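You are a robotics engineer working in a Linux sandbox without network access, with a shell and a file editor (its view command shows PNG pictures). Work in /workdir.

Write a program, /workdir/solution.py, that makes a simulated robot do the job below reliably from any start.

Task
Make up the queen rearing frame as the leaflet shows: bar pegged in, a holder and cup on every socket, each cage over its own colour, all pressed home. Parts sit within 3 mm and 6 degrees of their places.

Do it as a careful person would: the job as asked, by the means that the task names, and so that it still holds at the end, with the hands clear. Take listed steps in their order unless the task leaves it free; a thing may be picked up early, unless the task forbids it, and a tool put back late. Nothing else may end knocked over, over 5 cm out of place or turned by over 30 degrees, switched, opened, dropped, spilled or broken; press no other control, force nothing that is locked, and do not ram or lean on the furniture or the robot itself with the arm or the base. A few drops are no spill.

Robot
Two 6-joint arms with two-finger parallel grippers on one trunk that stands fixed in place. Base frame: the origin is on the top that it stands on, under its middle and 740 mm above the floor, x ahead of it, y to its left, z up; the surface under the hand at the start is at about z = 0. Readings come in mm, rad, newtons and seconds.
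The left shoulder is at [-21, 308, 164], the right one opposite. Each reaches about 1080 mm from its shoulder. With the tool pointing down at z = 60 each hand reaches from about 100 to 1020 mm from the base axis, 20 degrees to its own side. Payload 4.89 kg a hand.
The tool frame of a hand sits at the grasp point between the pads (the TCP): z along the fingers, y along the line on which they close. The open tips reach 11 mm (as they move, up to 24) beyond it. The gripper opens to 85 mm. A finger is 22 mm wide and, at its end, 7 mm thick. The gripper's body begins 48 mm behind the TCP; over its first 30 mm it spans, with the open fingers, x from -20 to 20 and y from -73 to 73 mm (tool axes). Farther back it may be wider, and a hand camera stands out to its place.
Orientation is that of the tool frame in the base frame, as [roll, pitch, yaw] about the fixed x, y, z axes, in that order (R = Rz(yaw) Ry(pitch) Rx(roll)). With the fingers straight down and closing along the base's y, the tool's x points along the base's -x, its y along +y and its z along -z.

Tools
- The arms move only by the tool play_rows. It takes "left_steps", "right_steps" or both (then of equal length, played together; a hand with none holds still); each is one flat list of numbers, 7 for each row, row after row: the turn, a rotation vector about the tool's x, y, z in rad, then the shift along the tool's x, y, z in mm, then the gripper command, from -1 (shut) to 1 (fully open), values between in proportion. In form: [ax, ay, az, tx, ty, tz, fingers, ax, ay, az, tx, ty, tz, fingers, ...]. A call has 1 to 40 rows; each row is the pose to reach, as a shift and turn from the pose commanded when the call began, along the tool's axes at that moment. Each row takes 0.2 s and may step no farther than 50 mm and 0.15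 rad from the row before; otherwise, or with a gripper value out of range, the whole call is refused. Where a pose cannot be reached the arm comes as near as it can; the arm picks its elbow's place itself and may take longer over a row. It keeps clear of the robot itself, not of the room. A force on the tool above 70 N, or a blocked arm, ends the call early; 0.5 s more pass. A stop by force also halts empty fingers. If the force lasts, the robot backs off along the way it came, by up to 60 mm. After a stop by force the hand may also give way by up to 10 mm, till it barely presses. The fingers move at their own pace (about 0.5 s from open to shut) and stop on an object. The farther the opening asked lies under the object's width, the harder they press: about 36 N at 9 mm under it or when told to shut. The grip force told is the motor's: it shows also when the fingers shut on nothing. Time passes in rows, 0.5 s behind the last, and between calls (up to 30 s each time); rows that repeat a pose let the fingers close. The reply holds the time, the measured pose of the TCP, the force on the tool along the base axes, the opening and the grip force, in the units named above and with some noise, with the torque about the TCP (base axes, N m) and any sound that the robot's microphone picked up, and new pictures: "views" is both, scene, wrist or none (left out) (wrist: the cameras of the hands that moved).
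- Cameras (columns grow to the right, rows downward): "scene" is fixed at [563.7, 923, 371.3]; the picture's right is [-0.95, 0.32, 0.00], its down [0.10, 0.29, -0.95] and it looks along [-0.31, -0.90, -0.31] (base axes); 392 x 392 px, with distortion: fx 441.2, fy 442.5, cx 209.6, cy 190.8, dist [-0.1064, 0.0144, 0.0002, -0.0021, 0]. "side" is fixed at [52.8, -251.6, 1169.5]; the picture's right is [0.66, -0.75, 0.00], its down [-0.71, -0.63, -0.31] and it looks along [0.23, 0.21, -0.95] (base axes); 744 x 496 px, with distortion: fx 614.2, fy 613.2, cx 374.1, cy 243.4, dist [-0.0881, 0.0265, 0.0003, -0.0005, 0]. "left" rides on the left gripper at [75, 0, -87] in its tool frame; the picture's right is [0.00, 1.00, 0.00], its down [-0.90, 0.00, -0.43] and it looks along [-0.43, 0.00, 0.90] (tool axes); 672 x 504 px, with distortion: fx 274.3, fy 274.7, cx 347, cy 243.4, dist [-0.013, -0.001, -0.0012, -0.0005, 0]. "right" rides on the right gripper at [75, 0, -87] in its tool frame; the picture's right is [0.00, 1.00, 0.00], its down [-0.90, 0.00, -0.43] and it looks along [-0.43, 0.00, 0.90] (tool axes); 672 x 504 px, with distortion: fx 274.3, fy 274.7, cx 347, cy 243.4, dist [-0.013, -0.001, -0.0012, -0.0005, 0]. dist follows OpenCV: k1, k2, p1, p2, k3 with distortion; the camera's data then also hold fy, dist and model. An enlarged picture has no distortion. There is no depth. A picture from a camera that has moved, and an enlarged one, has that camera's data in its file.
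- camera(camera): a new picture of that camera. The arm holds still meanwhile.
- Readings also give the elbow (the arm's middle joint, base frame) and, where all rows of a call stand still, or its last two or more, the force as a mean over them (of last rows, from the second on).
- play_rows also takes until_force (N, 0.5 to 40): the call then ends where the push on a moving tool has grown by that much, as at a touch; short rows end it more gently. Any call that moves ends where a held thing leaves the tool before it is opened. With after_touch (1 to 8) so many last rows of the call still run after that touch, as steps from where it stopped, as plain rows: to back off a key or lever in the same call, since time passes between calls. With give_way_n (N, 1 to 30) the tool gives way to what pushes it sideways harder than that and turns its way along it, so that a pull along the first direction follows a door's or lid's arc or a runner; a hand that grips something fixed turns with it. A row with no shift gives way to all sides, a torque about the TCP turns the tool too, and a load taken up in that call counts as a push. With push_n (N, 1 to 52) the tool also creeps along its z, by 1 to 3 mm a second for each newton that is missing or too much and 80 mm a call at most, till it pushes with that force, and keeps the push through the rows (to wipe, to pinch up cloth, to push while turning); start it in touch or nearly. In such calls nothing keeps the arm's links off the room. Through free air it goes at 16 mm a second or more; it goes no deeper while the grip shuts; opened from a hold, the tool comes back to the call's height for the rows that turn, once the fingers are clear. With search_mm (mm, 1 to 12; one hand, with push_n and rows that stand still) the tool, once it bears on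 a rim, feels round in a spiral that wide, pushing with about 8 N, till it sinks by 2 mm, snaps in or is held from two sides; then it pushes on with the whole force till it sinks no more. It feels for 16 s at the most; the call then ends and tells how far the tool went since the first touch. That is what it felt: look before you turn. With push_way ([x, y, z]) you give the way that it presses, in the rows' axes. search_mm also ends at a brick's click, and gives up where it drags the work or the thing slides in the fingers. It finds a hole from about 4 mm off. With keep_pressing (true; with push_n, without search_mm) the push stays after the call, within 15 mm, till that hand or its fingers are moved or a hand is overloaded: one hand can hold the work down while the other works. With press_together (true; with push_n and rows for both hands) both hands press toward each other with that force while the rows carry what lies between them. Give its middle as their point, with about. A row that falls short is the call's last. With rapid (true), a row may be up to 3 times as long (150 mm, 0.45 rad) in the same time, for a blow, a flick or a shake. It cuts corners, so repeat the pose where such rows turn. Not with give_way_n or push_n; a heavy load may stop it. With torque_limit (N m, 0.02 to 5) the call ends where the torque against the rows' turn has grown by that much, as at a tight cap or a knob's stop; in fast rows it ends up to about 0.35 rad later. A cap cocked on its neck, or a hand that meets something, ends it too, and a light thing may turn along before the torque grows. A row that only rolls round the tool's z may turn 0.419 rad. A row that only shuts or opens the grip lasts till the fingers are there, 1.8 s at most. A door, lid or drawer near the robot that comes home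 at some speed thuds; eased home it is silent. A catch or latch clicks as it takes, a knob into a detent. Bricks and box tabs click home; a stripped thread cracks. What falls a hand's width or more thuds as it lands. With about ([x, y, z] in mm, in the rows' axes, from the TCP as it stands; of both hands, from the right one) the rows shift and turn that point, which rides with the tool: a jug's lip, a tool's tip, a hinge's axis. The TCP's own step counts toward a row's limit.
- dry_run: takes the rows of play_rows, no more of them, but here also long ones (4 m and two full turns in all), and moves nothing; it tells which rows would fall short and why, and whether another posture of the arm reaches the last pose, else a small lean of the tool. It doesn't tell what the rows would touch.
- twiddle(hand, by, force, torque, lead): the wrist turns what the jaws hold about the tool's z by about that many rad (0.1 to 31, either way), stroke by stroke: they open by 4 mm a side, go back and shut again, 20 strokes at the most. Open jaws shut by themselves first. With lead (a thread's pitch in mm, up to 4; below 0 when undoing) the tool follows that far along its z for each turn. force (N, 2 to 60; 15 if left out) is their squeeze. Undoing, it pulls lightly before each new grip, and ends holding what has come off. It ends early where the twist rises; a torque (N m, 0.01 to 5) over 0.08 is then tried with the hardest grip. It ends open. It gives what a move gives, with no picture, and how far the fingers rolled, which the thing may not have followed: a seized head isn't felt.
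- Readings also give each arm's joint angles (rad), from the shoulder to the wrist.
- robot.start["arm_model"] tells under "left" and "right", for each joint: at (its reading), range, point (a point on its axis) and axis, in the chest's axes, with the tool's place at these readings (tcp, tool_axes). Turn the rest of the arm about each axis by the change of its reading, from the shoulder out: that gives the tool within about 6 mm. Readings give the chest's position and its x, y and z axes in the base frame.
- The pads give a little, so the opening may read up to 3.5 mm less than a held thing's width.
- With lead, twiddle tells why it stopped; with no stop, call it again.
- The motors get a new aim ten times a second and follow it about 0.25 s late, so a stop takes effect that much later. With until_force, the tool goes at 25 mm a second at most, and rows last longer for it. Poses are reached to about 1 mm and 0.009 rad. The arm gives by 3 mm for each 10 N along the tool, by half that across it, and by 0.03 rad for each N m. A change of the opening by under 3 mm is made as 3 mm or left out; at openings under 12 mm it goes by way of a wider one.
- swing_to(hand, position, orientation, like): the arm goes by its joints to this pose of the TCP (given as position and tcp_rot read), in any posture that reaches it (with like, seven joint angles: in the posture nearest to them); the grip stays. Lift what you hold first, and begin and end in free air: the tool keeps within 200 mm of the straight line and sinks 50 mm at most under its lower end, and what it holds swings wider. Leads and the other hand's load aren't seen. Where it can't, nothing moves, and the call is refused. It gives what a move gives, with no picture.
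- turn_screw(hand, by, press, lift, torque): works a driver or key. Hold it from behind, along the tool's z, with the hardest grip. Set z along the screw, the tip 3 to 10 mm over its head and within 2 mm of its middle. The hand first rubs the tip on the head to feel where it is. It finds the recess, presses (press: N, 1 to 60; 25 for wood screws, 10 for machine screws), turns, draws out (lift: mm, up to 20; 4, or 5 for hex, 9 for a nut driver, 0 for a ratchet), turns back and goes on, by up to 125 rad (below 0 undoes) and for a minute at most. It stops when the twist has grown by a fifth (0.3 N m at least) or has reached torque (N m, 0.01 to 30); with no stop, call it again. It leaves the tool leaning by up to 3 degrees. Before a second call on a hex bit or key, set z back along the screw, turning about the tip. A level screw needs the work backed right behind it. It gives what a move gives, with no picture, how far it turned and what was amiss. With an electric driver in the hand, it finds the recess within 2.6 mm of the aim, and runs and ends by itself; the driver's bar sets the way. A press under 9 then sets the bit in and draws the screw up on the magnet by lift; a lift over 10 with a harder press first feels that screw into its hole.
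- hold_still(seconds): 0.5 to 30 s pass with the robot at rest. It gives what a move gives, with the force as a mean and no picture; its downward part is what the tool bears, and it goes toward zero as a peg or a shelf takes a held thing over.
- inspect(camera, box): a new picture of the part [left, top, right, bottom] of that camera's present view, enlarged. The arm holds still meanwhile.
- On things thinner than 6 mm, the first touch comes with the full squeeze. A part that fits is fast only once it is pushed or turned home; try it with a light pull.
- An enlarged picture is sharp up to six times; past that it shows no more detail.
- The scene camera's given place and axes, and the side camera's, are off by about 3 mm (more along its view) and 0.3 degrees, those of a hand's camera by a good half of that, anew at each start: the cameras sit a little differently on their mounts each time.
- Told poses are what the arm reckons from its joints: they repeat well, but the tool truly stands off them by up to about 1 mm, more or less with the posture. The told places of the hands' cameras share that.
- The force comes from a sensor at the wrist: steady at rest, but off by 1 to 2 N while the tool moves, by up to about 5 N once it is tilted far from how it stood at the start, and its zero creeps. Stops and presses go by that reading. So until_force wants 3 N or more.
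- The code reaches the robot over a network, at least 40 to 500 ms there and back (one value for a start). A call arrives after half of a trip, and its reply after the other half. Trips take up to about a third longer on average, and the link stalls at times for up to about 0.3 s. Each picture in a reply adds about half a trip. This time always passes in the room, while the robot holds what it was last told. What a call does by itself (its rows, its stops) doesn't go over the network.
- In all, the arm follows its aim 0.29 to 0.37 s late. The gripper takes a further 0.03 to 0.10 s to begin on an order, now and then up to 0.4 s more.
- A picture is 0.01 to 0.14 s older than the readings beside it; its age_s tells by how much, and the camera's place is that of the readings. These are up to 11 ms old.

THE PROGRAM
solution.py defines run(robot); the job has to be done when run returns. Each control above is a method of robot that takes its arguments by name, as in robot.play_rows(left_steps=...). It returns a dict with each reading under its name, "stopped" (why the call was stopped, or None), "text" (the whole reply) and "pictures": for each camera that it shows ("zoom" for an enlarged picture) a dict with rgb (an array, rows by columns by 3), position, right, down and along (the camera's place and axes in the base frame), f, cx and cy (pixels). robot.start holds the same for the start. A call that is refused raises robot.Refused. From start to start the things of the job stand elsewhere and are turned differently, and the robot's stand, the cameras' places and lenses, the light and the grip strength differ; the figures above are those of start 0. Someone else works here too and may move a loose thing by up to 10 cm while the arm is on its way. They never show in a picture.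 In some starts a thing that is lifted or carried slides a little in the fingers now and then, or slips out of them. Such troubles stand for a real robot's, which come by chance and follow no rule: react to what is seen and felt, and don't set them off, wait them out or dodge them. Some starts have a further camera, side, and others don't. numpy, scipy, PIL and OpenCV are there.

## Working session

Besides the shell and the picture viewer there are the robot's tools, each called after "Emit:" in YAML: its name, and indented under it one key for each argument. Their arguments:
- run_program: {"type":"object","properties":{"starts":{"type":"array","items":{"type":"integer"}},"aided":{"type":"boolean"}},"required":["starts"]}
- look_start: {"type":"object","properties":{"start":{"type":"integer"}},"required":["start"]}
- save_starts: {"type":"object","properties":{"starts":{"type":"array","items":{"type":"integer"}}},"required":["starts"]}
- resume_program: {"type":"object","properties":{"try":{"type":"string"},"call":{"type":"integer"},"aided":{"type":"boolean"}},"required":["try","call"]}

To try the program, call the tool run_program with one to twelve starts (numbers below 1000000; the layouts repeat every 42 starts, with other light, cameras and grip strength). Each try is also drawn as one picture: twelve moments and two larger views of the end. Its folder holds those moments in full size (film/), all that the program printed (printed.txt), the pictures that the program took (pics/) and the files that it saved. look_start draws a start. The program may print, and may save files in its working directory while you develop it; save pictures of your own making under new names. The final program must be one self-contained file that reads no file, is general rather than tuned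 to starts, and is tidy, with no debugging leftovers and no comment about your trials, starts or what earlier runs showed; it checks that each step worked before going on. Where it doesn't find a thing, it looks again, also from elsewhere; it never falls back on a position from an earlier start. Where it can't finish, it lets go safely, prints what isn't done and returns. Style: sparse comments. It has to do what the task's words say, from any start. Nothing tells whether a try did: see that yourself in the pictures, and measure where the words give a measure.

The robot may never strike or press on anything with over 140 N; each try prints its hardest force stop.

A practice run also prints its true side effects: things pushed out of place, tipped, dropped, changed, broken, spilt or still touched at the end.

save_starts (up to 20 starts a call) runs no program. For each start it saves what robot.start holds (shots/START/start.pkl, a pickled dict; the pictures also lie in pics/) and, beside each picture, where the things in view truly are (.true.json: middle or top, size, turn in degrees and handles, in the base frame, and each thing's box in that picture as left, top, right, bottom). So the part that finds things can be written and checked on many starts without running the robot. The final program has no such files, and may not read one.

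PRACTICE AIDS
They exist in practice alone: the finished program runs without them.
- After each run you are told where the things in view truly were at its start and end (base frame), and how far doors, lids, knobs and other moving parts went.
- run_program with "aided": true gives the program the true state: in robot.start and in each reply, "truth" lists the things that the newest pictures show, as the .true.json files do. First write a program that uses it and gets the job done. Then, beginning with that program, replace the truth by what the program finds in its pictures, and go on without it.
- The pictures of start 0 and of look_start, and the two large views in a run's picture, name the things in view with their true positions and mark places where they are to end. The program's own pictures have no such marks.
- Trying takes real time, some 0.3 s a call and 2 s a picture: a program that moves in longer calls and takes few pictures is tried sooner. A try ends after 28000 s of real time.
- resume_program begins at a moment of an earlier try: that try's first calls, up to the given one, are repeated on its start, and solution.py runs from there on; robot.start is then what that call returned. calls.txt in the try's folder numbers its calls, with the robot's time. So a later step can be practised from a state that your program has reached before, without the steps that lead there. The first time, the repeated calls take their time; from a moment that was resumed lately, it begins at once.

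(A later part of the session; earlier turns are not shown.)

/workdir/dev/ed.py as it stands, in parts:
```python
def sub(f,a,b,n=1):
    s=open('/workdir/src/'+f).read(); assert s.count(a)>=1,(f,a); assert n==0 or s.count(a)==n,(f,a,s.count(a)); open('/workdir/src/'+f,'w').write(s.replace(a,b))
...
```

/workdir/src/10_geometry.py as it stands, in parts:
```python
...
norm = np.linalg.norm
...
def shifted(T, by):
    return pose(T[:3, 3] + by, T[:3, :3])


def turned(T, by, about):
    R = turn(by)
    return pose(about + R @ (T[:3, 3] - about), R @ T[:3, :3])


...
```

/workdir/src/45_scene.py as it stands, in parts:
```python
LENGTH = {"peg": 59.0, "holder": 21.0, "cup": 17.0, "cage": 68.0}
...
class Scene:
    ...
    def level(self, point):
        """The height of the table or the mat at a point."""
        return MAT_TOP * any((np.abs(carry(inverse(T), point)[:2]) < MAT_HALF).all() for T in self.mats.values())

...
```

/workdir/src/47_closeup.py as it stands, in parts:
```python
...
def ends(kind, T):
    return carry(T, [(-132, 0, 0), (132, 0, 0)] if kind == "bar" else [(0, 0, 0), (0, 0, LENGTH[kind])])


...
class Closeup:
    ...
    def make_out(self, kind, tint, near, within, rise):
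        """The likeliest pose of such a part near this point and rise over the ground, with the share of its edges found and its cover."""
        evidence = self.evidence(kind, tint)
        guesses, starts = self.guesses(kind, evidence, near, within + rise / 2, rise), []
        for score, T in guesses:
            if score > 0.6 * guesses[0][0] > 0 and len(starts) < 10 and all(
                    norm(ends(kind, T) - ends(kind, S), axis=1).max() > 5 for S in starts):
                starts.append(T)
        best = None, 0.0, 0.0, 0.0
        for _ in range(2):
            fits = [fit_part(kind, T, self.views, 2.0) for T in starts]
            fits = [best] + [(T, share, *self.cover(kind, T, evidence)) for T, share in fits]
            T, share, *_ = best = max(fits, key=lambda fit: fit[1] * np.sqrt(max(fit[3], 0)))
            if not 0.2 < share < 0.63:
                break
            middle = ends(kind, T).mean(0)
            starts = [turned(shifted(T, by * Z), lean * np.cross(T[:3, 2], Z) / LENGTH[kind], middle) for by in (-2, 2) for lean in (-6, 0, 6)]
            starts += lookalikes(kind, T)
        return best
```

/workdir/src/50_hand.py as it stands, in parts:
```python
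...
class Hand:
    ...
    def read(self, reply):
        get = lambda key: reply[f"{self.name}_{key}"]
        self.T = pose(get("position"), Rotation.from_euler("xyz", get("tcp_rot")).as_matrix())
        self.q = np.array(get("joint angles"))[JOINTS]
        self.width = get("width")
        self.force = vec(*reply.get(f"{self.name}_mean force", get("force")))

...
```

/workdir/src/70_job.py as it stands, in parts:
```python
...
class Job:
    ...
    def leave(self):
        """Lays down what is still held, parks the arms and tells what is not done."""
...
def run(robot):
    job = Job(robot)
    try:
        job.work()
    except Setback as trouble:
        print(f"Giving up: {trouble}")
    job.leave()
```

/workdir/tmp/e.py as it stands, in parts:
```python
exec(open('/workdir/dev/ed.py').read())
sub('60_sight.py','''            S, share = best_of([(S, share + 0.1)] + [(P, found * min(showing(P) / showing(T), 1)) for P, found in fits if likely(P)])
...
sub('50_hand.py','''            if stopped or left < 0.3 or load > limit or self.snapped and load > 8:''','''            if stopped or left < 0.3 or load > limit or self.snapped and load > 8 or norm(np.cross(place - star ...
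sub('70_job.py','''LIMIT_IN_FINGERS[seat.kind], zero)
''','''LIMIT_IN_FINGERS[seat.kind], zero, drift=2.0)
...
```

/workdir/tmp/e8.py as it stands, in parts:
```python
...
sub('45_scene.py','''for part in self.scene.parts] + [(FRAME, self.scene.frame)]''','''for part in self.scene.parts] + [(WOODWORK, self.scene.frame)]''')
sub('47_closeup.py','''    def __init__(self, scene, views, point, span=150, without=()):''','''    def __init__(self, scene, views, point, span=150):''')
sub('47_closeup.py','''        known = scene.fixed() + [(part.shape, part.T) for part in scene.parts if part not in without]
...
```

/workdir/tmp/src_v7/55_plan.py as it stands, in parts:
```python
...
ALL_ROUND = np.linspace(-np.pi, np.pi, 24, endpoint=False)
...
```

```bash
cd /workdir && cat src/55_plan.py src/57_shove.py; ./build.sh final; python3 dev/lint.py; awk 'length>140{print FILENAME": "FNR": "length}' solution.py
```

```text
# Where the pads may take a part: the stretch along its axis, the best point and length of contact, and its width.
# Flat sides can also be taken on a line that lies higher than the axis by rise.
Grip = collections.namedtuple("Grip", "low high best enough width rise", defaults=[0])
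GRIPS = {"bar": Grip(-70, 70, 0, 20, 20.0), "peg": Grip(41, 59, 52, 12, 14.0), "holder": Grip(6.8, 19.8, 14, 9, 16.0),
         "cup": Grip(7, 17, 12.5, 7, 11.6), "cage": Grip(0, 66, 48, 18, 23.5)}
STEMS = {"peg": Grip(8, 38, 30, 14, 6.0), "holder": Grip(1, 6.8, 4, 5, 10.0), "cup": Grip(1, 7, 4, 5, 8.0)}
PITCHES = np.radians([0, 15, 30, 38, 45, 52, 60, 75, 90, 105, 120, 135, 150, 165, 180])
ALL_ROUND = np.linspace(-np.pi, np.pi, 24, endpoint=False)
LEEWAY = 3.5  # how far each finger opens to let go


class Grasp:
    """A tool pose at a part, the part's pose in the tool, its width there and how far the fingers open beforehand."""

    def __init__(self, T, part_pose, width, opening, cost, short, cramped):
        self.T, self.hold, self.width, self.opening = T, inverse(T) @ part_pose, width, opening
        self.cost, self.short, self.up = cost, short, -T[:3, 2] if cramped else upward(T)


def upward(T):
    """The steepest way up that keeps a part between the fingers."""
    return unit(Z - T[:3, 1] * T[2, 1])


def spins(kind):
    return {"bar": [0], "peg": ALL_ROUND[::6]}.get(kind, ALL_ROUND)


def grip_axes(part, for_moving):
    """Poses whose z is a line that the pads can take, with the fingers closing along y: (pose, grip, cost)."""
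    T, grip = part.T, GRIPS[part.kind]
    if part.kind == "bar":
        grips = [(grip, 0)] + [(Grip(x - 12, x + 12, x, 20, 20.0, 7), 3 + abs(x) / 20) for x in SOCKETS[1:4]]
        ways = [(T @ pose((0, 0, 6), axes_along(X, -Y)), grip, cost) for grip, cost in grips]
        return ways + [(T @ pose((0, 0, 11), axes_along(X, way)), Grip(-8, 8, 0, 16, SOCKET_TOP, 3), 0) for way in (Z, -Z)] * for_moving
    if part.kind == "peg":
        grips = [(grip, 0), (grip._replace(rise=4), 4)] + [(STEMS["peg"], 3)] * for_moving
        return [(T @ pose(axes=turn(spin * Z)), grip, cost) for spin in spins("peg") for grip, cost in grips]
    A = pose(T[:3, 3], axes_along(T[:3, 2], np.cross(T[:3, 2], Z)))
    if abs(T[2, 2]) > 0.8:
        return [(A @ pose(axes=turn(spin * Z)), grip, 0) for spin in ALL_ROUND]
    ways = [(A @ pose(axes=turn(roll * Z)), grip, 6 * abs(roll)) for roll in (0, -0.17, 0.17, -0.35, 0.35)]
    if for_moving:
        reach = RADIUS[part.kind] * 0.45
        ways.append((A @ pose((0, 0, LENGTH[part.kind] / 2), axes_along(-Y, Z)), Grip(-reach, reach, 0, 2 * reach, LENGTH[part.kind]), 1.5))
        ways += [(A, STEMS[part.kind], 5)] if part.kind in STEMS else []
    return ways


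@functools.lru_cache(None)
def tip_places(grip, pitch):
    """Places of the fingertips at which the pads hold the line well, and the cost of each."""
    low, high, best, enough, _, rise = grip
    ahead, across = vec(-np.sin(pitch), 0, -np.cos(pitch)), vec(np.cos(pitch), 0, -np.sin(pitch))
    along = np.arange(max(low - 8, best - 50), min(high + 12, best + 50), max(1.5, (high - low) / 16))
    tips = np.array([(x, 0, z) for x in np.arange(-10, 9, 1.0) for z in along])
    line = np.arange(low + 0.25, high, 0.5)
    offsets = line[:, None] * Z - tips[:, None]
    depth, aside = -offsets @ ahead, np.abs(offsets @ across)
    held = (depth > 0.7) & (depth < 28) & (aside < 10.3)
    count = held.sum(1).clip(1)
    contact, middle, aside = count / 2, (held * line).sum(1) / count, (held * aside).sum(1) / count
    cost = 10 * (1 - contact / enough).clip(0) + 3 * np.abs(middle - best) / (high - low) * (1 + 3 * (low < -50)) + 0.05 * aside
    cost += 0.5 * (5 - (held * depth).max(1)).clip(0) + 0.05 * ((held * depth).max(1) - 14).clip(0)
    keep = contact >= 0.55 * enough
    return tips[keep] + rise * X, cost[keep]


def tightness(room):
    return np.where(room < 0.7, np.inf, 2.5 * (2.2 - room).clip(0))


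def finger_sweep(width, opening):
    return np.vstack([finger_balls(opening), finger_balls(width)[finger_balls(width)[:, 2] > tip_reach(width) - 8]])


class Planner:
    """Finds ways to take a part and to bring it to its seat, or else to a free place on the table."""

    def __init__(self, scene, part, allowance=0.0):
        self.scene, self.part, self.obstacles = scene, part, scene.obstacles(without=[part])
        self.assembly, self.picks, self.allowance = scene.assembly(), {}, allowance

    def finger_cost(self, T, width, opening, shifts=np.zeros((1, 3))):
        balls = placed(T, finger_sweep(width, opening))
        tips = balls[finger_sweep(width, opening)[:, 2] > tip_reach(width) - 8][::3]
        cost = tightness(self.obstacles.rooms(tips, shifts, 2.5) + self.allowance)
        free = np.isfinite(cost)
        if free.any():
            cost[free] = tightness(self.obstacles.rooms(balls, shifts[free], 2.5) + self.allowance)
        return cost

    def seat_cost(self, seat, hold, width, shifts):
        """What the fingers' room at the seat costs for each shift of the hold, and how far short of home they must stop."""
        home, out = self.scene.frame @ seat.T, self.scene.frame[:3, :3] @ seat.out
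        costs, shorts = [], []
        for spin, short in itertools.product(ALL_ROUND[::6] if seat.kind != "bar" else [0], (0, 2.0) if seat.kind in ("holder", "cup") else [0]):
            P = shifted(home @ pose(axes=turn(spin * Z)), short * out)
            if (P @ hold)[2, 2] < -0.3:
                costs.append(self.finger_cost(P @ hold, width, width + 2 * LEEWAY, shifts @ P[:3, :3].T) + short)
                shorts.append(short)
        return (np.min(costs, 0), np.take(shorts, np.argmin(costs, 0))) if costs else (np.full(len(shifts), np.inf),) * 2

    def grasps(self, seat=None):
        """The grasps for which the fingers have room, best first. With a seat, they must have room there too."""
        found, at_seat = [], {}
        cramped = min(norm(self.part.middle[:2] - foot) for foot in self.scene.feet) < 165
        for (A, grip, extra), pitch in itertools.product(grip_axes(self.part, seat is None), PITCHES):
            width = grip.width
            T = A @ pose(axes=axes_along((-np.sin(pitch), 0, -np.cos(pitch)) * np.ones(3), Y)) @ pose(-tip_reach(width) * Z)
            tips, costs = tip_places(grip, pitch)
            tilt, shifts, shorts = between(T[:3, 2], -Z), tips @ A[:3, :3].T, np.zeros(len(tips))
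            if tilt > 1.1 or not len(tips):
                continue
            spun = A if between(A[:3, 2], self.part.T[:3, 2]) < 0.1 else self.part.T
            if seat:
                if (grip, pitch) not in at_seat:
                    at_seat[grip, pitch] = self.seat_cost(seat, inverse(spun) @ T, width, shifts @ spun[:3, :3])
                costs, shorts = costs + at_seat[grip, pitch][0], at_seat[grip, pitch][1]
            if grip in STEMS.values():
                head = Obstacles([max(self.part.solids(), key=lambda solid: solid[1][0])])
                costs = costs + tightness(head.rooms(placed(T, finger_balls(width)), shifts, 2.5))
            usable = np.flatnonzero(np.isfinite(costs))
            for margin, toll in ((4.5, 0), (3.0, 0.8), (1.8, 2.5)) if len(usable) else ():
                total = costs[usable] + self.finger_cost(T, width, width + 2 * margin, shifts[usable])
                i = usable[total.argmin()]
                if np.isfinite(total.min()):
                    cost = total.min() + toll + extra + 1.2 * tilt ** 2
                    found += [Grasp(shifted(T, shifts[i]) @ side, spun, width, width + 2 * margin, cost, shorts[i], cramped)
                              for side in (np.eye(4), FLIP)]
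                    if total.min() < costs.min() + 0.8:
                        break
        return sorted(found, key=lambda grasp: grasp.cost)

    def arm_cost(self, hand, poses):
        """What it costs a hand to reach these poses, one after the other."""
        qs = [hand.posture(T) for T in poses]
        if any(q is None for q in qs) or np.ptp(qs, axis=0).max() > 1.5:
            return np.inf
        room = min(hand.arm_room(q, T, self.obstacles) for q, T in zip(qs, poses))
        return np.inf if room < 2 else 0.25 * max(12 - room, 0) + 0.5 * max(abs(qs[0][5]) - 2.4, 0) + 2 * max(abs(qs[0][4] - np.pi / 2) - 0.7, 0)

    def pick_cost(self, hand, grasp):
        if (hand, grasp) not in self.picks:
            cost = self.arm_cost(hand, [grasp.T, shifted(grasp.T, 75 * grasp.up)])
            self.picks[hand, grasp] = cost + norm(grasp.T[:2, 3] - hand.foot) / 600
        return self.picks[hand, grasp]

    def placing(self, hand, hold, width, goal, out=Z, depth=0.0, floor=-np.inf):
        """The best tool pose that brings the held part to a goal, spun about its axis as need be, and its cost.

        Where the fingers would touch the floor first, the part is let go a little higher.
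        """
        best, back, fingers = (np.inf, None), inverse(self.scene.frame), finger_sweep(width, width + 2 * LEEWAY)
        tools = [goal @ pose(axes=turn(spin * Z)) @ inverse(hold) for spin in spins(self.part.kind)]
        for T in sorted(tools, key=lambda T: T[2, 2]):
            drop = max(floor + 1.5 - (placed(T, fingers) @ (0, 0, 1, -1)).min(), 0)
            cost, T = 1.2 * between(T[:3, 2], -Z) ** 2 + 0.5 * drop, shifted(T, drop * Z)
            q = hand.posture(T) if T[2, 2] < -0.3 and drop < 9 and cost < best[0] else None
            if q is None:
                continue
            entry = shifted(T, (depth + 5) * out)
            cost += 0.1 * norm(q - hand.home) + self.finger_cost(T, width, width + 2 * LEEWAY, np.outer((0, depth / 2, depth), out)).max()
            cost += 2 * self.assembly.hides(carry(back, [goal[:3, 3] + (depth + 1) * out]), carry(back @ entry, hand.camera[:3, 3]))[0]
            if cost < best[0]:
                best = min(best, (cost + self.arm_cost(hand, [T, entry, shifted(entry, 45 * Z)]), T), key=lambda option: option[0])
        return best

    def seating(self, hand, hold, grasp, seat):
        out = self.scene.frame[:3, :3] @ seat.out
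        return self.placing(hand, hold, grasp.width, shifted(self.scene.frame @ seat.T, grasp.short * out), out, seat.depth - grasp.short)

    def pressing(self, hand, top):
        """A tool pose with the shut fingertips on this point."""
        tools = [pose(top + tip_reach(0) * Z, turn(yaw * Z) @ DOWN) for yaw in ALL_ROUND]
        tools = [(T, norm(q - hand.q)) for T in tools if (q := hand.posture(T)) is not None]
        for T, _ in sorted(tools, key=lambda tool: tool[1]):
            if self.obstacles.room(placed(T, finger_balls(0))) > 2 and self.arm_cost(hand, [T, shifted(T, 40 * Z)]) < 1:
                return T
        return None

    def cheapest(self, hands, grasps, delivery):
        """The least cost of picking and delivering, with the hand and the grasp for that."""
        least, best, known = np.inf, (None, None), {}
        for grasp, hand in itertools.product(grasps, hands):
            if grasp.cost + 1.2 > least:
                break
            cost, key = grasp.cost + self.pick_cost(hand, grasp), (hand, *np.round(grasp.hold[:3, 2:], 1).flat)
            if cost < least:
                if key not in known:
                    known[key] = delivery(hand, grasp)[0]
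                if cost + known[key] < least:
                    least, best = cost + known[key], (hand, grasp)
        return least, *best

    def direct(self, hands, seat):
        """The cost, hand and grasp of bringing the part straight to its seat."""
        return self.cheapest(hands, self.grasps(seat), lambda hand, grasp: self.seating(hand, grasp.hold, grasp, seat))

    def taking(self, hands, seat=None):
        """The cost, hand and grasp of just taking hold of the part, which may be in its seat."""
        return self.cheapest(hands, self.grasps(seat), lambda *_: (0, None))

    def free_spots(self):
        """A few level places with room round them, best first. The bar is only turned over where it lies."""
        scene, found = self.scene, []
        if self.part.kind == "bar":
            return [self.part.middle - 10 * Z + by * self.part.T[:3, 2] for by in (0, 20, -20) if self.part.T[2, 2] < 0.7]
        spots = [carry(scene.bench, (x, y, 0)) for x in range(-180, 121, 20) for y in range(-460, 461, 20)]
        spots = [p * (1, 1, 0) + scene.level(p) * Z for p in spots if all(scene.level(p + 35 * d) == scene.level(p) for d in (X, -X, Y, -Y))]
        spots.sort(key=lambda p: 0.3 * norm(p - self.part.middle) + abs(min(norm(p[:2] - foot) for foot in scene.feet) - 440) + 2 * max(250 - p[0], 0))
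        for radius, p in itertools.product((110, 60), spots):
            if all(norm(p - other) > 90 for other in found) and self.obstacles.room(np.array([[*p + (radius + 1) * Z, radius]])) > 0.9:
                found.append(p)
        return found[:4]

    def resting_goals(self, spot):
        """Poses to leave the part in at a spot. A bar on its side is rolled so far that it falls upright."""
        kind, now = self.part.kind, self.part.T[:3, :3]
        if kind == "bar":
            return [shifted(laid(kind, turn(roll * np.cross(now[:, 2], Z)) @ now), spot) for roll in (1.0, 0.85)]
        homeward = bearing(min((foot - spot[:2] for foot in self.scene.feet), key=norm))
        turns = np.array([0, 1, -1, 4, 3, -3, 2, -2]) * np.pi / 4
        axes = [np.eye(3)] * (kind == "cup") + [axes_along(heading(homeward + by), heading(homeward + by + np.pi / 2)) for by in turns]
        axes += [turn(by * Z) @ now for by in turns[:3]]
        return [shifted(laid(kind, R), spot) for R in axes]

    def staging(self, hands, seat):
        """The cost, hand and grasp of moving the part to where it is easier to take, and the tool's pose there."""
        grasps, before, best = self.grasps(), self.part.T, (np.inf, None, None, None)
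        for spot in self.free_spots() if grasps else ():
            for goal in self.resting_goals(spot):
                laying = lambda hand, grasp: self.placing(hand, grasp.hold, grasp.width, goal, floor=spot[2])
                cost, hand, grasp = self.cheapest(hands, grasps, laying)
                if cost + 3 < best[0]:
                    self.part.T = goal
                    onward = min(Planner(self.scene, self.part).direct(hands, seat)[0], 30)
                    self.part.T = before
                    best = min(best, (cost + onward, hand, grasp, laying(hand, grasp)[1]), key=lambda plan: plan[0])
                    if onward < 7:
                        return best
        return best
Shove = collections.namedtuple("Shove", "hand T by of_frame")
SHOVE, RUN_UP, FRAME_LEASH = 30.0, 3.0, 42.0
FRAME_BALLS = np.vstack([rod((x, -54, 7), (x, 54, 7), 6, 5) for x in (-119, -105, -91, 91, 105, 119)] +
                        [rod((-131, y, 19), (131, y, 19), 6, 5) for y in (-12.5, 12.5)])


class Shover:
    """Finds a push with the shut fingertips, on a part or on the frame, that frees a part which the fingers cannot take."""

    def __init__(self, scene, hands, attempt):
        self.scene, self.hands, self.attempt, self.chance = scene, hands, attempt, np.random.default_rng(attempt)

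    def imagine(self, part, by, of_frame):
        """A planner for the part as things would stand after a shove."""
        scene = copy.copy(self.scene)
        moved = {p: Part(p.kind, shifted(p.T, by * (bool(p.seat) if of_frame else p is part))) for p in scene.parts}
        scene.frame, scene.parts = shifted(scene.frame, by * of_frame), list(moved.values())
        return Planner(scene, moved.get(part))

    def hand_for(self, planner, T, by):
        """A hand that has room to come down to a pose and to push on from there."""
        path = np.vstack([np.outer(np.linspace(0, 1, 7), by), np.outer((-15, -30, -50), T[:3, 2])])
        if planner.finger_cost(T, 0, 0, path).max() == np.inf:
            return None
        return next((hand for hand in self.hands if planner.arm_cost(hand, [T, shifted(T, by), shifted(T, path[-1])]) < np.inf), None)

    def on_part(self, part):
        """Shoves on the part, along its freest ways, with the fingers as squarely behind it as there is room for."""
        planner, own = Planner(self.scene, part), Obstacles(part.solids())
        balls, low = placed(part.T, part.balls()) + (0, 0, 2, -2), carry(part.T, np.vstack(part.shape.hulls))[:, 2].min()
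        rooms = lambda way: planner.obstacles.rooms(balls, np.outer(np.linspace(5, SHOVE, 6), way), 4)
        ways = map(heading, bearing(part.T[:3, 0]) + ALL_ROUND[6::12] if part.kind == "bar" else ALL_ROUND)
        for way in sorted(ways, key=lambda way: -rooms(way).sum()):
            reach = RUN_UP + 5 * np.argmin(np.r_[rooms(way) > -1, False])
            for wild in np.linspace(0, 2, 120).clip(0, 1) if reach > 10 else ():
                spin, aside, rise, *lean = self.chance.uniform(-1, 1, 5) * wild
                R = turn(0.5 * vec(*lean, 0)) @ axes_along(-Z, turn((spin + self.chance.integers(4)) * np.pi / 2 * Z) @ way)
                T = pose(part.middle + 14 * aside * np.cross(way, Z), R) @ pose(-tip_reach(0) * Z)
                T = shifted(T, (low + 1.5 + 7 * abs(rise) - placed(T, finger_balls(0))[:, 2].min()) * Z)
                backs = np.outer(np.arange(0, 60, 2), -way)
                gaps = own.rooms(placed(T, finger_balls(0)), backs, RUN_UP)
                T = shifted(T, backs[np.argmax(gaps > RUN_UP - 1)])
                if gaps.min() < -2.5 and (hand := self.hand_for(planner, T, reach * way)):
                    yield Shove(hand, T, reach * way, False)
                    break

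    def on_frame(self):
        """Shoves on the middle of the frame's sides and ends. In all, they leave it within FRAME_LEASH of its place."""
        scene, steps = self.scene, np.arange(0, 2 * FRAME_LEASH + 7, 3)
        others = scene.obstacles(without=[FRAME] + [part for part in scene.parts if part.seat])
        for axis, half in (Y, FRAME_HALF), (-Y, FRAME_HALF), (X, FRAME_END), (-X, FRAME_END):
            way = scene.frame[:3, :3] @ axis
            rooms = others.rooms(placed(scene.frame, FRAME_BALLS), np.outer(steps, way), 1)
            free = (rooms > rooms[0] - 0.7) & (norm(scene.frame_shoved + np.outer(steps, way), axis=1) < FRAME_LEASH + 4)
            reach = steps[np.argmin(free)] - 6
            for aside, side in itertools.product((0, 25, -25) if half == FRAME_HALF else [0], (1, -1)) if reach > 10 else ():
                edge = carry(scene.frame, 15 * Z - (half + RUN_UP) * axis + aside * X)
                T = pose(edge, axes_along(0.3 * way - Z, side * np.cross(way, Z))) @ pose((-11 * side, 0, -tip_reach(0)))
                by = (reach + RUN_UP) * way
                if self.hand_for(Planner(scene, None), T, 0 * way) and (hand := self.hand_for(self.imagine(None, by, True), T, by)):
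                    yield Shove(hand, T, by, True)
                    break

    def freeing(self, part):
        """A shove after which the part can be taken, or else one that gives it more room; None if there is none."""
        found, shoves = [], [self.on_part(part)]
        if gap(placed(self.scene.frame, FRAME_BALLS), placed(part.T, part.balls())) < 25:
            shoves.insert(self.attempt % 2, self.on_frame())
        for shove in itertools.chain(*shoves):
            after = self.imagine(part, shove.by - RUN_UP * unit(shove.by), shove.of_frame)
            if after.taking(self.hands)[0] < np.inf:
                return shove
            found.append((shove, after.obstacles.room(np.array([[*after.part.middle + 25 * Z, 0]])) - 5 * shove.of_frame))
        return best_of(found)[0] if found else None
unused top ['run']
unused attrs set()
2357 lines; longest 151 over 140: 5
solution.py: 1124: 143
solution.py: 1494: 145
solution.py: 1538: 145
solution.py: 1607: 141
solution.py: 1608: 151
```

```bash
cd /workdir && cat src/30_vision.py src/35_chart.py src/40_kinematics.py; cat dev/ed.py
```

```text
class View:
    """One picture with its camera. tool is the hand's pose then, and mount corrects the camera's place on it."""

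    def __init__(self, picture, tool=np.eye(4), mount=np.eye(4), blinds=(), robot=()):
        self.f, self.centre = picture["f"], vec(picture["cx"], picture["cy"])
        self.rgb, self.tool, self.blinds, self.robot = picture["rgb"], tool, list(blinds), robot
        if "dist" in picture:
            ideal = np.array([[self.f, 0, self.centre[0]], [0, self.f, self.centre[1]], [0, 0, 1]])
            lens = ideal.copy()
            lens[1, 1] = picture.get("fy", self.f)
            self.rgb = cv2.undistort(self.rgb, lens, np.array(picture["dist"], float), None, ideal)
        self.told = pose(picture["position"], axes_along(picture["along"], picture["down"]))
        self.size = vec(self.rgb.shape[1], self.rgb.shape[0])
        self.remount(mount)

    def tones(self):
        return cv2.GaussianBlur((60000 * np.linspace(0, 1, 256) ** 0.6).astype("u2")[self.rgb], (0, 0), 0.9)

    def remount(self, mount):
        self.camera = self.tool @ mount @ inverse(self.tool) @ self.told
        self.eye, self.axes = self.camera[:3, 3], self.camera[:3, :3]

    def behind(self, shape, T):
        """The same picture, with one more thing in it that hides others."""
        view = copy.copy(self)
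        view.tones, view.blinds = self.tones, self.blinds + [(shape, T)]
        return view

    def project(self, points):
        local = (points - self.eye) @ self.axes
        depth = np.maximum(local[..., 2], 1.0)
        return self.centre + self.f * local[..., :2] / depth[..., None], depth

    def shows(self, points, margin=3):
        pixels, depth = self.project(points)
        seen = (depth > 20) & (pixels > margin).all(1) & (pixels < self.size - 1 - margin).all(1)
        for shape, T in self.blinds:
            back = inverse(T)
            seen[seen] = ~shape.hides(carry(back, points[seen]), carry(back, self.eye))
        return seen

    def edges(self, shape, T):
        points, tangents = shape.edges(carry(inverse(T), self.eye))
        points, tangents = carry(T, points), tangents @ T[:3, :3].T
        seen = self.shows(points)
        points, tangents = points[seen], tangents[seen]
        pixels, depth = self.project(points)
        along = self.project(points + 0.1 * tangents)[0] - pixels
        length = norm(along, axis=1)
        keep = length * depth > 0.025 * self.f
        along = along[keep] / length[keep, None]
        return points[keep], pixels[keep], along[:, ::-1] * (1, -1), depth[keep]

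    def nearest_edges(self, pixels, normals, reach):
        """For each pixel, the way along its normal to the likeliest edge, and that edge's strength (0 to 1)."""
        steps = np.arange(-np.ceil(2 * reach) - 2, np.ceil(2 * reach) + 3)
        grid = pixels[:, None] + steps[:, None] * normals[:, None]
        profile = 0
        for aside in (-2, 0, 2):
            at = (grid + aside * normals[:, None, ::-1] * (1, -1)).astype("f4")
            profile = profile + cv2.remap(self.tones, at, None, cv2.INTER_LINEAR, borderMode=cv2.BORDER_REPLICATE) / 60000
        slope = norm(profile[:, 2:] - profile[:, :-2], axis=2) / 3
        left, middle, right = slope[:, :-2], slope[:, 1:-1], slope[:, 2:]
        offsets = steps[2:-2] + 0.5 * (left - right) / np.minimum(left - 2 * middle + right, -1e-6)
        strength = np.where((middle >= left) & (middle > right), middle ** 2 / (middle ** 2 + 0.05 ** 2), 0)
        best = np.arange(len(pixels)), (strength * np.exp(-0.5 * (steps[2:-2] / reach) ** 2)).argmax(1)
        return np.where(strength[best] > 0, offsets[best], 0), strength[best]


def edge_terms(shape, T, view, reach):
    """Edge points, how a shift of each moves it across its edge (px per mm), the offsets (px) and their weights."""
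    points, pixels, normals, depth = view.edges(shape, T)
    if not len(points):
        return points, points, np.zeros(0), np.zeros(0)
    offsets, strength = view.nearest_edges(pixels, normals, reach)
    inward = -((pixels - view.centre) * normals).sum(1)
    gains = np.column_stack([view.f * normals, inward]) @ view.axes.T / depth[:, None]
    return points, gains, offsets, strength / (1 + (offsets / (0.6 * reach)) ** 2) ** 2


def fit_edges(shape, T, views, slack, start=2.0, prior=None, pivot=None):
    """Moves pose T until the shape's edges lie on those of the pictures.

    slack holds the moves to allow, one per row: a shift and a turn about pivot, each as large as is likely.
    start is how far off the edges may be at first (mm). Gives the pose and the share of edges that were found.
    """
    prior = T if prior is None else prior
    pivot = shape.points.mean(0) if pivot is None else pivot
    to_moves = np.linalg.pinv(slack.T)
    for reach in np.r_[np.geomspace(start, min(start, 0.2), 7), 0.15, 0.15]:
        centre = carry(T, pivot)
        gone = to_moves @ np.r_[centre - carry(prior, pivot), rotvec(T[:3, :3] @ prior[:3, :3].T)]
        H, g = np.eye(len(slack)), -gone
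        for view in views:
            scale = view.f / norm(centre - view.eye)
            points, gains, offsets, weights = edge_terms(shape, T, view, max(1.5, reach * scale))
            J = np.hstack([gains, np.cross(points - centre, gains)]) @ slack.T
            weights = weights / max(2.0, 0.7 * reach * scale) ** 2
            H, g = H + J.T @ (weights[:, None] * J), g + J.T @ (weights * offsets)
        move = np.linalg.solve(H, g) @ slack
        T = shifted(turned(T, move[3:], centre), move[:3])
    return T, edge_share(shape, T, views)


def edge_share(shape, T, views):
    found = []
    for view in views:
        _, pixels, normals, depth = view.edges(shape, T)
        if len(pixels):
            offsets, strength = view.nearest_edges(pixels, normals, 2.0)
            found.append(strength * np.exp(-0.5 * (offsets / np.maximum(1.2, 0.17 * view.f / depth)) ** 2))
    return np.concatenate(found).mean() if sum(map(len, found)) > 25 else 0.0


def slack_of(shifts, turns):
    return np.array([np.r_[v, 0, 0, 0] for v in shifts] + [np.r_[0, 0, 0, v] for v in turns])


def calibrate(shape, T, views, mount):
    """Finds a hand camera's true place on its hand, from pictures of a thing that stands level on the table."""
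    stiffness = 1 / np.r_[20, 20, 0.3, 0.002, 0.002, 0.1, 1.5, 1.5, 2.5, [0.003] * 3] ** 2
    for reach in np.r_[np.geomspace(5, 0.3, 12), 0.3]:
        for view in views:
            view.remount(mount)
        gone = np.r_[0, 0, T[2, 3], swing(Z, T[:3, 2]), mount[:3, 3], rotvec(mount)]
        H, g = np.diag(stiffness), -stiffness * gone
        for view in views:
            scale = view.f / norm(T[:3, 3] - view.eye)
            points, gains, offsets, weights = edge_terms(shape, T, view, max(1.5, reach * scale))
            R, hand = view.tool[:3, :3], view.tool[:3, 3]
            J = np.hstack([gains, np.cross(points - T[:3, 3], gains), -gains @ R, -np.cross(points - hand, gains) @ R])
            weights = weights * 30 / max(weights.sum(), 30) / max(2.0, 0.4 * reach * scale) ** 2
            H, g = H + J.T @ (weights[:, None] * J), g + J.T @ (weights * offsets)
        move = np.linalg.solve(H, g)
        T = shifted(turned(T, move[3:6], T[:3, 3]), move[:3])
        mount = pose(move[6:9], turn(move[9:])) @ mount
    return (T, mount), edge_share(shape, T, views)


class Chart:
    """A level grid over the table, seen from above; rows run along x and columns along y."""

    def __init__(self, low, high, cell):
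        self.low, self.cell = vec(*low), cell
        self.shape = tuple(((vec(*high) - self.low) / cell).astype(int) + 1)

    def place(self, index, z=0.0):
        return vec(*(self.low + self.cell * vec(*index)), z)

    def offsets(self, origin):
        """The cells' x as a column and their y as a row, measured from origin."""
        x, y = (np.float32(self.low[i] - origin[i]) + self.cell * np.arange(self.shape[i], dtype="f4") for i in (0, 1))
        return x[:, None], y[None]

    def footprint(self, hulls):
        mask = np.zeros(self.shape, "u1")
        for hull in hulls:
            cv2.fillConvexPoly(mask, cv2.convexHull(((hull[:, 1::-1] - self.low[::-1]) * 8 / self.cell).astype("i4")), 1, shift=3)
        return mask > 0

    def warp(self, view, image, z):
        lens = np.array([[view.f, 0, view.centre[0]], [0, view.f, view.centre[1]], [0, 0, 1]])
        H = lens @ view.axes.T @ np.column_stack([self.cell * Y, self.cell * X, vec(*self.low, z) - view.eye])
        blur = 0.4 * self.cell * view.f / max(view.eye[2] - z, 50)
        image = cv2.GaussianBlur(image, (0, 0), blur) if blur > 0.6 else image
        warped = cv2.warpPerspective(image, H, self.shape[::-1], flags=cv2.INTER_LINEAR | cv2.WARP_INVERSE_MAP)
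        x, y = self.offsets(view.eye)
        warped[x * view.axes[0, 2] + y * view.axes[1, 2] + (z - view.eye[2]) * view.axes[2, 2] < 20] = 0
        return warped

    def weight(self, view, mask, z):
        """How much a picture counts in each cell: most where it looks straight down, and nothing outside the mask."""
        x, y = self.offsets(view.eye)
        steep = 1 / (1 + (x * x + y * y) / float(view.eye[2] - z) ** 2)
        return steep ** 7 * float(view.f / view.eye[2]) ** 2 * (self.warp(view, mask.astype("f4"), z) > 0.98)

    def match(self, layers, marks, yaws, count=1):
        """The level poses at which marks (layer, weight, x, y) gather the highest scores."""
        pad = int(max(np.hypot(x, y) for _, _, x, y in marks) / self.cell) + 1
        padded = {k: np.pad(cv2.GaussianBlur(layers[k], (0, 0), 1.0), pad) for k in {mark[0] for mark in marks}}
        best, turns = np.full(self.shape, -np.inf), np.zeros(self.shape)
        for yaw in yaws:
            R, score = turn(yaw * Z), np.zeros(self.shape, "f4")
            for layer, weight, x, y in marks:
                i, j = pad + np.rint(R[:2, :2] @ (x, y) / self.cell).astype(int)
                score += weight * padded[layer][i:i + self.shape[0], j:j + self.shape[1]]
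            turns[score > best], best = yaw, np.maximum(best, score)
        peaks = sorted(map(tuple, np.argwhere(best == ndimage.maximum_filter(best, 5))), key=lambda peak: -best[peak])
        return [pose(self.place(peak), turn(turns[peak] * Z)) for peak in peaks[:count]]


def outline(view, hulls, grow=0):
    """The pixels that these convex bodies cover."""
    mask = np.zeros(view.rgb.shape[:2], "u1")
    for hull in hulls:
        depth = (hull - view.eye) @ view.axes[:, 2] - 5
        front, back = depth > 0, depth <= 0
        share = (depth[front, None] / (depth[front, None] - depth[back]))[..., None]
        cut = hull[front, None] + share * (hull[back] - hull[front, None])
        pixels = view.project(np.vstack([hull[front], cut.reshape(-1, 3)]))[0]
        if len(pixels) > 2:
            cv2.fillConvexPoly(mask, cv2.convexHull((pixels * 8).astype("i4")), 1, shift=3)
    return cv2.dilate(mask, np.ones((2 * grow + 1,) * 2)) > 0


def hulls_of(shape, T):
    return [carry(T, hull) for hull in shape.hulls]


def best_of(fits):
    return max(fits, key=lambda fit: fit[1])


def ramp(value, low, high):
    return np.clip((value - low) / (high - low), 0, 1)


def blended(layers, weights):
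    return sum(layer * weight for layer, weight in zip(layers, weights)) / (sum(weights) + 1e-12)


def tints(rgb, seen, level, cell):
    """How well each cell matches each colour, judged against the grey of the table and the mats round it."""
    rgb = rgb.astype("f4") + 2
    rgb *= 1 + 0.3 * ramp(rgb.max(2, keepdims=True), 242, 256)  # what is blown out is brighter than it reads
    ground = (rgb / level[..., None])[seen][::5]
    for _ in range(2):
        grey = np.median(ground, 0)
        off = np.ptp(ground / grey, axis=1) / (ground / grey).max(1)
        ground = ground[off <= max(0.15, np.percentile(off, 30))]
    hue, saturation, value = cv2.split(cv2.cvtColor(rgb / grey, cv2.COLOR_RGB2HSV))
    hue = (hue + 60) % 360 - 60
    step = max(1, round(4 / cell))
    shade, known = (100 * value / level)[::step, ::step], seen[::step, ::step].astype("f4")
    filled = cv2.GaussianBlur(shade * known, (0, 0), 8) / (cv2.GaussianBlur(known, (0, 0), 8) + 1e-9)
    usual = cv2.medianBlur(np.where(known, shade, filled).clip(1, 255).astype("u1"), 21)
    contrast = value * 100 / cv2.resize(usual, value.shape[::-1])

    def band(low, high, least):
        return ramp(hue, low - 3, low + 3) * ramp(-hue, -high - 3, 3 - high) * ramp(saturation, least - 0.06, least + 0.06)

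    lit = ramp(value, 0.08, 0.2)
    pale = ramp(contrast, 1.15, 1.4) * ramp(-saturation, -0.6, -0.5)
    layers = {"blue": band(205, 255, 0.42) * lit, "green": band(80, 165, 0.33) * lit, "red": band(-25, 9, 0.42) * lit,
              "orange": band(8, 34, 0.36) * lit, "yellow": band(38, 68, 0.5) * lit, "white": pale,
              "cream": np.maximum(pale, band(27, 62, 0.22) * ramp(-saturation, -0.7, -0.6) * ramp(value, 0.4, 0.6)),
              "bright": np.log(contrast).clip(-0.5, 0.5)}
    return {name: layer * seen for name, layer in layers.items()}
DOWN = np.diag([-1.0, 1.0, -1.0])
MIRROR = np.diag([1.0, -1.0, 1.0, 1.0])
UPPER_ARM, FOREARM, WRIST_ASIDE, WRIST_AHEAD, WRIST_TO_TCP = 425.0, 392.2, 134.0, 100.0, 242.0
JOINTS = [0, 1, 3, 4, 5, 6]


def tip_reach(width):
    return 24.0 - 57.15 + np.sqrt(57.15 ** 2 - (width / 2 - 5.3) ** 2)


def grid(xs, ys, zs, radius):
    return np.array([(*p, radius) for p in itertools.product(xs, ys, zs)], float)


def rod(a, b, radius, pitch=25.0):
    n = int(norm(np.subtract(b, a)) / pitch) + 2
    return np.column_stack([np.linspace(a, b, n), np.full(n, radius)])


@functools.lru_cache(200)
def finger_balls(width):
    """Points on both fingers in the tool frame, each with the room that it needs."""
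    y, tip = width / 2, tip_reach(width)
    across = np.linspace(-11, 11, 7)
    finger = np.vstack([
        grid(across, (y, y + 3.5, y + 7), (tip,), 0),
        grid(across[::2], (y, y + 7), tip - vec(3.5, 7, 11, 15, 20, 26, 32, 38), 0),
        grid((-7.5, 0, 7.5), (y + 13,), tip - vec(7, 13, 20, 28, 36), 0.5),
        grid((-9, 9), (y + 8, y + 17, y + 26), (tip - 48,), 9),
        *[rod((x, y + 26, tip - 50), (x, 57 + y / 7, -74 - y / 4), 10, 12) for x in (-8, 8)]])
    return np.vstack([finger, finger * (1, -1, 1, 1)])


BODY_BALLS = np.vstack([
    grid((0,), (-24, 0, 24), (-66, -86), 25),
    grid((-24, 24), (-14, 14), (-108,), 18), grid((0,), (-24, 24), (-108,), 22),
    rod((0, 0, -130), (0, 0, -255), 46),
    grid((-47,), (-8, 8), (-91, -104, -118), 16),
    grid((80,), (-5, 5), (-103,), 26), rod((45, 0, -120), (65, 0, -110), 14, 10)])
FINGER_ZONE = np.vstack([grid((0,), (-35, 35), (-45,), 30), grid((0,), (-15, 15), (0,), 25)])


def hand_shape(width):
    """What of a hand can hide things from its own camera."""
    s, y, tip = Shape(1.0), width / 2, tip_reach(width)
    s.box((-19, -44, -100), (19, 44, -54))
    for side in (1, -1):
        s.box((-11.5, side * (y - 0.2), tip - 39), (11.5, side * (y + 8), tip + 0.5))
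        s.box((-9, side * y, tip - 39), (9, side * (y + 14), tip - 6))
        s.box((-17, side * (y + 1), tip - 56), (17, side * (y + 34), tip - 38))
        s.box((-20.5, side * min(y + 1.3, 15), -95), (20.5, side * 76, tip - 52))
    return s


class Limb:
    """An arm's geometry. The right arm is worked out as the left one's mirror image."""

    def __init__(self, model, chest):
        foot = vec(*model["point"][0]) + chest
        self.mirror = np.eye(4) if foot[1] > 0 else MIRROR
        self.shoulder = carry(self.mirror, foot)
        self.low, self.high = np.array(model["range"])[JOINTS].T

    def within_limits(self, q, margin=0.06):
        return bool((q > self.low + margin).all() and (q < self.high - margin).all())

    def _chain(self, q):
        ahead = heading(-q[0])
        side, pitch = vec(-ahead[1], ahead[0], 0), q[1] + q[2] - q[3]
        elbow = self.shoulder + UPPER_ARM * (np.sin(q[1]) * ahead + np.cos(q[1]) * Z)
        wrist = elbow + FOREARM * (np.sin(q[1] + q[2]) * ahead + np.cos(q[1] + q[2]) * Z)
        return side, elbow, wrist, np.cos(pitch) * ahead - np.sin(pitch) * Z, pitch

    def tool(self, q):
        side, _, wrist, link, pitch = self._chain(q)
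        R = turn(-q[0] * Z) @ turn(pitch * Y) @ turn((q[4] - np.pi / 2) * X) @ turn(q[5] * Z) @ DOWN
        return self.mirror @ pose(wrist - WRIST_ASIDE * side + WRIST_AHEAD * link + WRIST_TO_TCP * R[:, 2], R) @ self.mirror

    def joints(self, T):
        """The elbow-up posture for a tool pose, or None."""
        T = self.mirror @ T @ self.mirror
        d = T[:3, 3] - WRIST_TO_TCP * T[:3, 2] - self.shoulder
        out = np.hypot(d[0], d[1])
        if out < WRIST_ASIDE + 30:
            return None
        azimuth = bearing(d) + np.arcsin(WRIST_ASIDE / out)
        M = turn(-azimuth * Z) @ T[:3, :3] @ DOWN
        lean, pitch = np.arcsin(np.clip(-M[1, 2], -1, 1)), np.arctan2(M[0, 2], M[2, 2])
        r, z = np.sqrt(out ** 2 - WRIST_ASIDE ** 2) - WRIST_AHEAD * np.cos(pitch), d[2] + WRIST_AHEAD * np.sin(pitch)
        bend = (r * r + z * z - UPPER_ARM ** 2 - FOREARM ** 2) / (2 * UPPER_ARM * FOREARM)
        if not -1 < bend < 0.96 or abs(lean) > 1.2 or r < 20:
            return None
        elbow = np.arccos(bend)
        lift = np.arctan2(r, z) - np.arctan2(FOREARM * np.sin(elbow), UPPER_ARM + FOREARM * np.cos(elbow))
        q = vec(-azimuth, lift, elbow, lift + elbow - pitch, lean + np.pi / 2, np.arctan2(M[1, 0], M[1, 1]))
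        return q if self.within_limits(q) else None

    def balls(self, q):
        """Balls that cover the shoulder with the upper arm, the forearm, and the wrist."""
        side, elbow, wrist, link, _ = self._chain(q)
        hub, cross = self.shoulder, wrist - WRIST_ASIDE * side
        parts = ([rod(hub, hub - 155 * side, 64), rod(hub - 138 * side, elbow - 138 * side, 52, 35), rod(elbow - 155 * side, elbow, 64)],
                 [rod(elbow - 7 * side, wrist - 7 * side + 30 * unit(wrist - elbow), 44, 35)],
                 [rod(wrist + 12 * side, cross, 46), rod(cross - 20 * link, cross + WRIST_AHEAD * link, 46)])
        return [np.vstack(p) @ self.mirror for p in parts]


def placed(T, balls):
    return np.column_stack([carry(T, balls[:, :3]), balls[:, 3]])


def gap(a, b):
    return (norm(a[:, None, :3] - b[:, :3], axis=2) - a[:, 3:] - b[:, 3]).min()


class Obstacles:
    """Boxes and cylinders, each given as its pose, its half sizes and whether it is round about its z."""

    def __init__(self, solids):
        self.centres = np.array([T[:3, 3] for T, _, _ in solids])
        self.axes = np.array([T[:3, :3] for T, _, _ in solids])
        self.halves = np.array([half for _, half, _ in solids], float)
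        self.round = np.array([is_round for _, _, is_round in solids])

    def distances(self, points, which):
        local = np.abs((points - self.centres[which, None]) @ self.axes[which])
        is_round, halves = self.round[which], self.halves[which, None]
        local[is_round, :, 0] = np.hypot(local[is_round, :, 0], local[is_round, :, 1])
        local -= halves
        local[is_round, :, 1] = -1e3
        return norm(local.clip(0), axis=2) + local.max(2).clip(None, 0)

    def rooms(self, balls, shifts, enough):
        """The room left round the balls at each of these shifts."""
        points = (balls[:, :3] + shifts[:, None]).reshape(-1, 3)
        middle = (points.min(0) + points.max(0)) / 2
        span = norm(points - middle, axis=1).max() + balls[:, 3].max()
        near = np.flatnonzero(self.distances(middle[None], np.arange(len(self.round)))[:, 0] < span + enough)
        if not len(near):
            return np.full(len(shifts), enough)
        batches = np.array_split(near, min(len(near), 1 + len(near) * len(points) // 50000))
        nearest = functools.reduce(np.minimum, (self.distances(points, batch).min(0) for batch in batches))
        return (nearest.reshape(len(shifts), -1) - balls[:, 3]).min(1).clip(None, enough)

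    def room(self, balls, enough=30.0):
        return self.rooms(balls, np.zeros((1, 3)), enough)[0]


def block(T, low, high):
    return T @ pose(np.add(low, high) / 2), np.subtract(high, low) / 2, False


def drum(T, radius, z0, z1, at=(0, 0)):
    return T @ pose((*at, (z0 + z1) / 2)), vec(radius, radius, (z1 - z0) / 2), True


def sub(f,a,b,n=1):
    s=open('/workdir/src/'+f).read(); assert s.count(a)>=1,(f,a); assert n==0 or s.count(a)==n,(f,a,s.count(a)); open('/workdir/src/'+f,'w').write(s.replace(a,b))
def fn(f,name,new,indent='    '):
    """replace def `name` (up to the next def/class at the same or lower indent)"""
    import re
    s=open('/workdir/src/'+f).read(); m=list(re.finditer(r'^%sdef %s\('%(indent,name),s,re.M)); assert len(m)==1,(f,name,len(m)); i=m[0].start()
    e=re.search(r'\n\n+(?=%s(def |@)|\S)'%indent,s[i:]); j=i+e.start()+1 if e else len(s)
    open('/workdir/src/'+f,'w').write(s[:i]+new.strip('\n')+'\n'+s[j:] if new.strip() else s[:i]+s[j:].lstrip('\n'))
```

```bash
cd /workdir && rm -rf tmp/src_v8 && cp -r src tmp/src_v8 && cat > tmp/edit12.py <<'EOF'
exec(open('/workdir/dev/ed.py').read())
sub('47_closeup.py','''            middle = ends(kind, T).mean(0)
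            starts = [turned(shifted(T, by * Z), lean * np.cross(T[:3, 2], Z) / LENGTH[kind], middle) for by in (-2, 2) for lean in (-6, 0, 6)]
''','''            middle, tipping = ends(kind, T).mean(0), np.cross(T[:3, 2], Z) / LENGTH[kind]
            starts = [turned(shifted(T, by * Z), lean * tipping, middle) for by in (-2, 2) for lean in (-6, 0, 6)]
''')
sub('55_plan.py','''        costs, shorts = [], []
        for spin, short in itertools.product(ALL_ROUND[::6] if seat.kind != "bar" else [0], (0, 2.0) if seat.kind in ("holder", "cup") else [0]):
''','''        costs, shorts, stops = [], [], (0, 2.0) if seat.kind in ("holder", "cup") else [0]
        for spin, short in itertools.product(ALL_ROUND[::6] if seat.kind != "bar" else [0], stops):
''')
sub('55_plan.py','''        return np.inf if room < 2 else 0.25 * max(12 - room, 0) + 0.5 * max(abs(qs[0][5]) - 2.4, 0) + 2 * max(abs(qs[0][4] - np.pi / 2) - 0.7, 0)
''','''        twist, bend = abs(qs[0][5]), abs(qs[0][4] - np.pi / 2)
        return np.inf if room < 2 else 0.25 * max(12 - room, 0) + 0.5 * max(twist - 2.4, 0) + 2 * max(bend - 0.7, 0)
''')
sub('55_plan.py','''        spots = [p * (1, 1, 0) + scene.level(p) * Z for p in spots if all(scene.level(p + 35 * d) == scene.level(p) for d in (X, -X, Y, -Y))]
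        spots.sort(key=lambda p: 0.3 * norm(p - self.part.middle) + abs(min(norm(p[:2] - foot) for foot in scene.feet) - 440) + 2 * max(250 - p[0], 0))
''','''        even = lambda p: all(scene.level(p + 35 * way) == scene.level(p) for way in (X, -X, Y, -Y))
        reach = lambda p: min(norm(p[:2] - foot) for foot in scene.feet)
        spots = [p * (1, 1, 0) + scene.level(p) * Z for p in spots if even(p)]
        spots.sort(key=lambda p: 0.3 * norm(p - self.part.middle) + abs(reach(p) - 440) + 2 * max(250 - p[0], 0))
''')
sub('70_job.py','''        print(f"Giving up: {trouble}")
    job.leave()''','''        print(f"Giving up: {trouble}")
    finally:
        job.leave()''')
EOF
python3 tmp/edit12.py && ./build.sh final && python3 dev/lint.py && ./build.sh dev; df -h /workdir | tail -1; du -sh runs
```

```text
unused top ['run']
unused attrs set()
2361 lines; longest 140 over 140: 0
/dev/vda        252G  7.3G   74G   9% /
5.5G	runs
```

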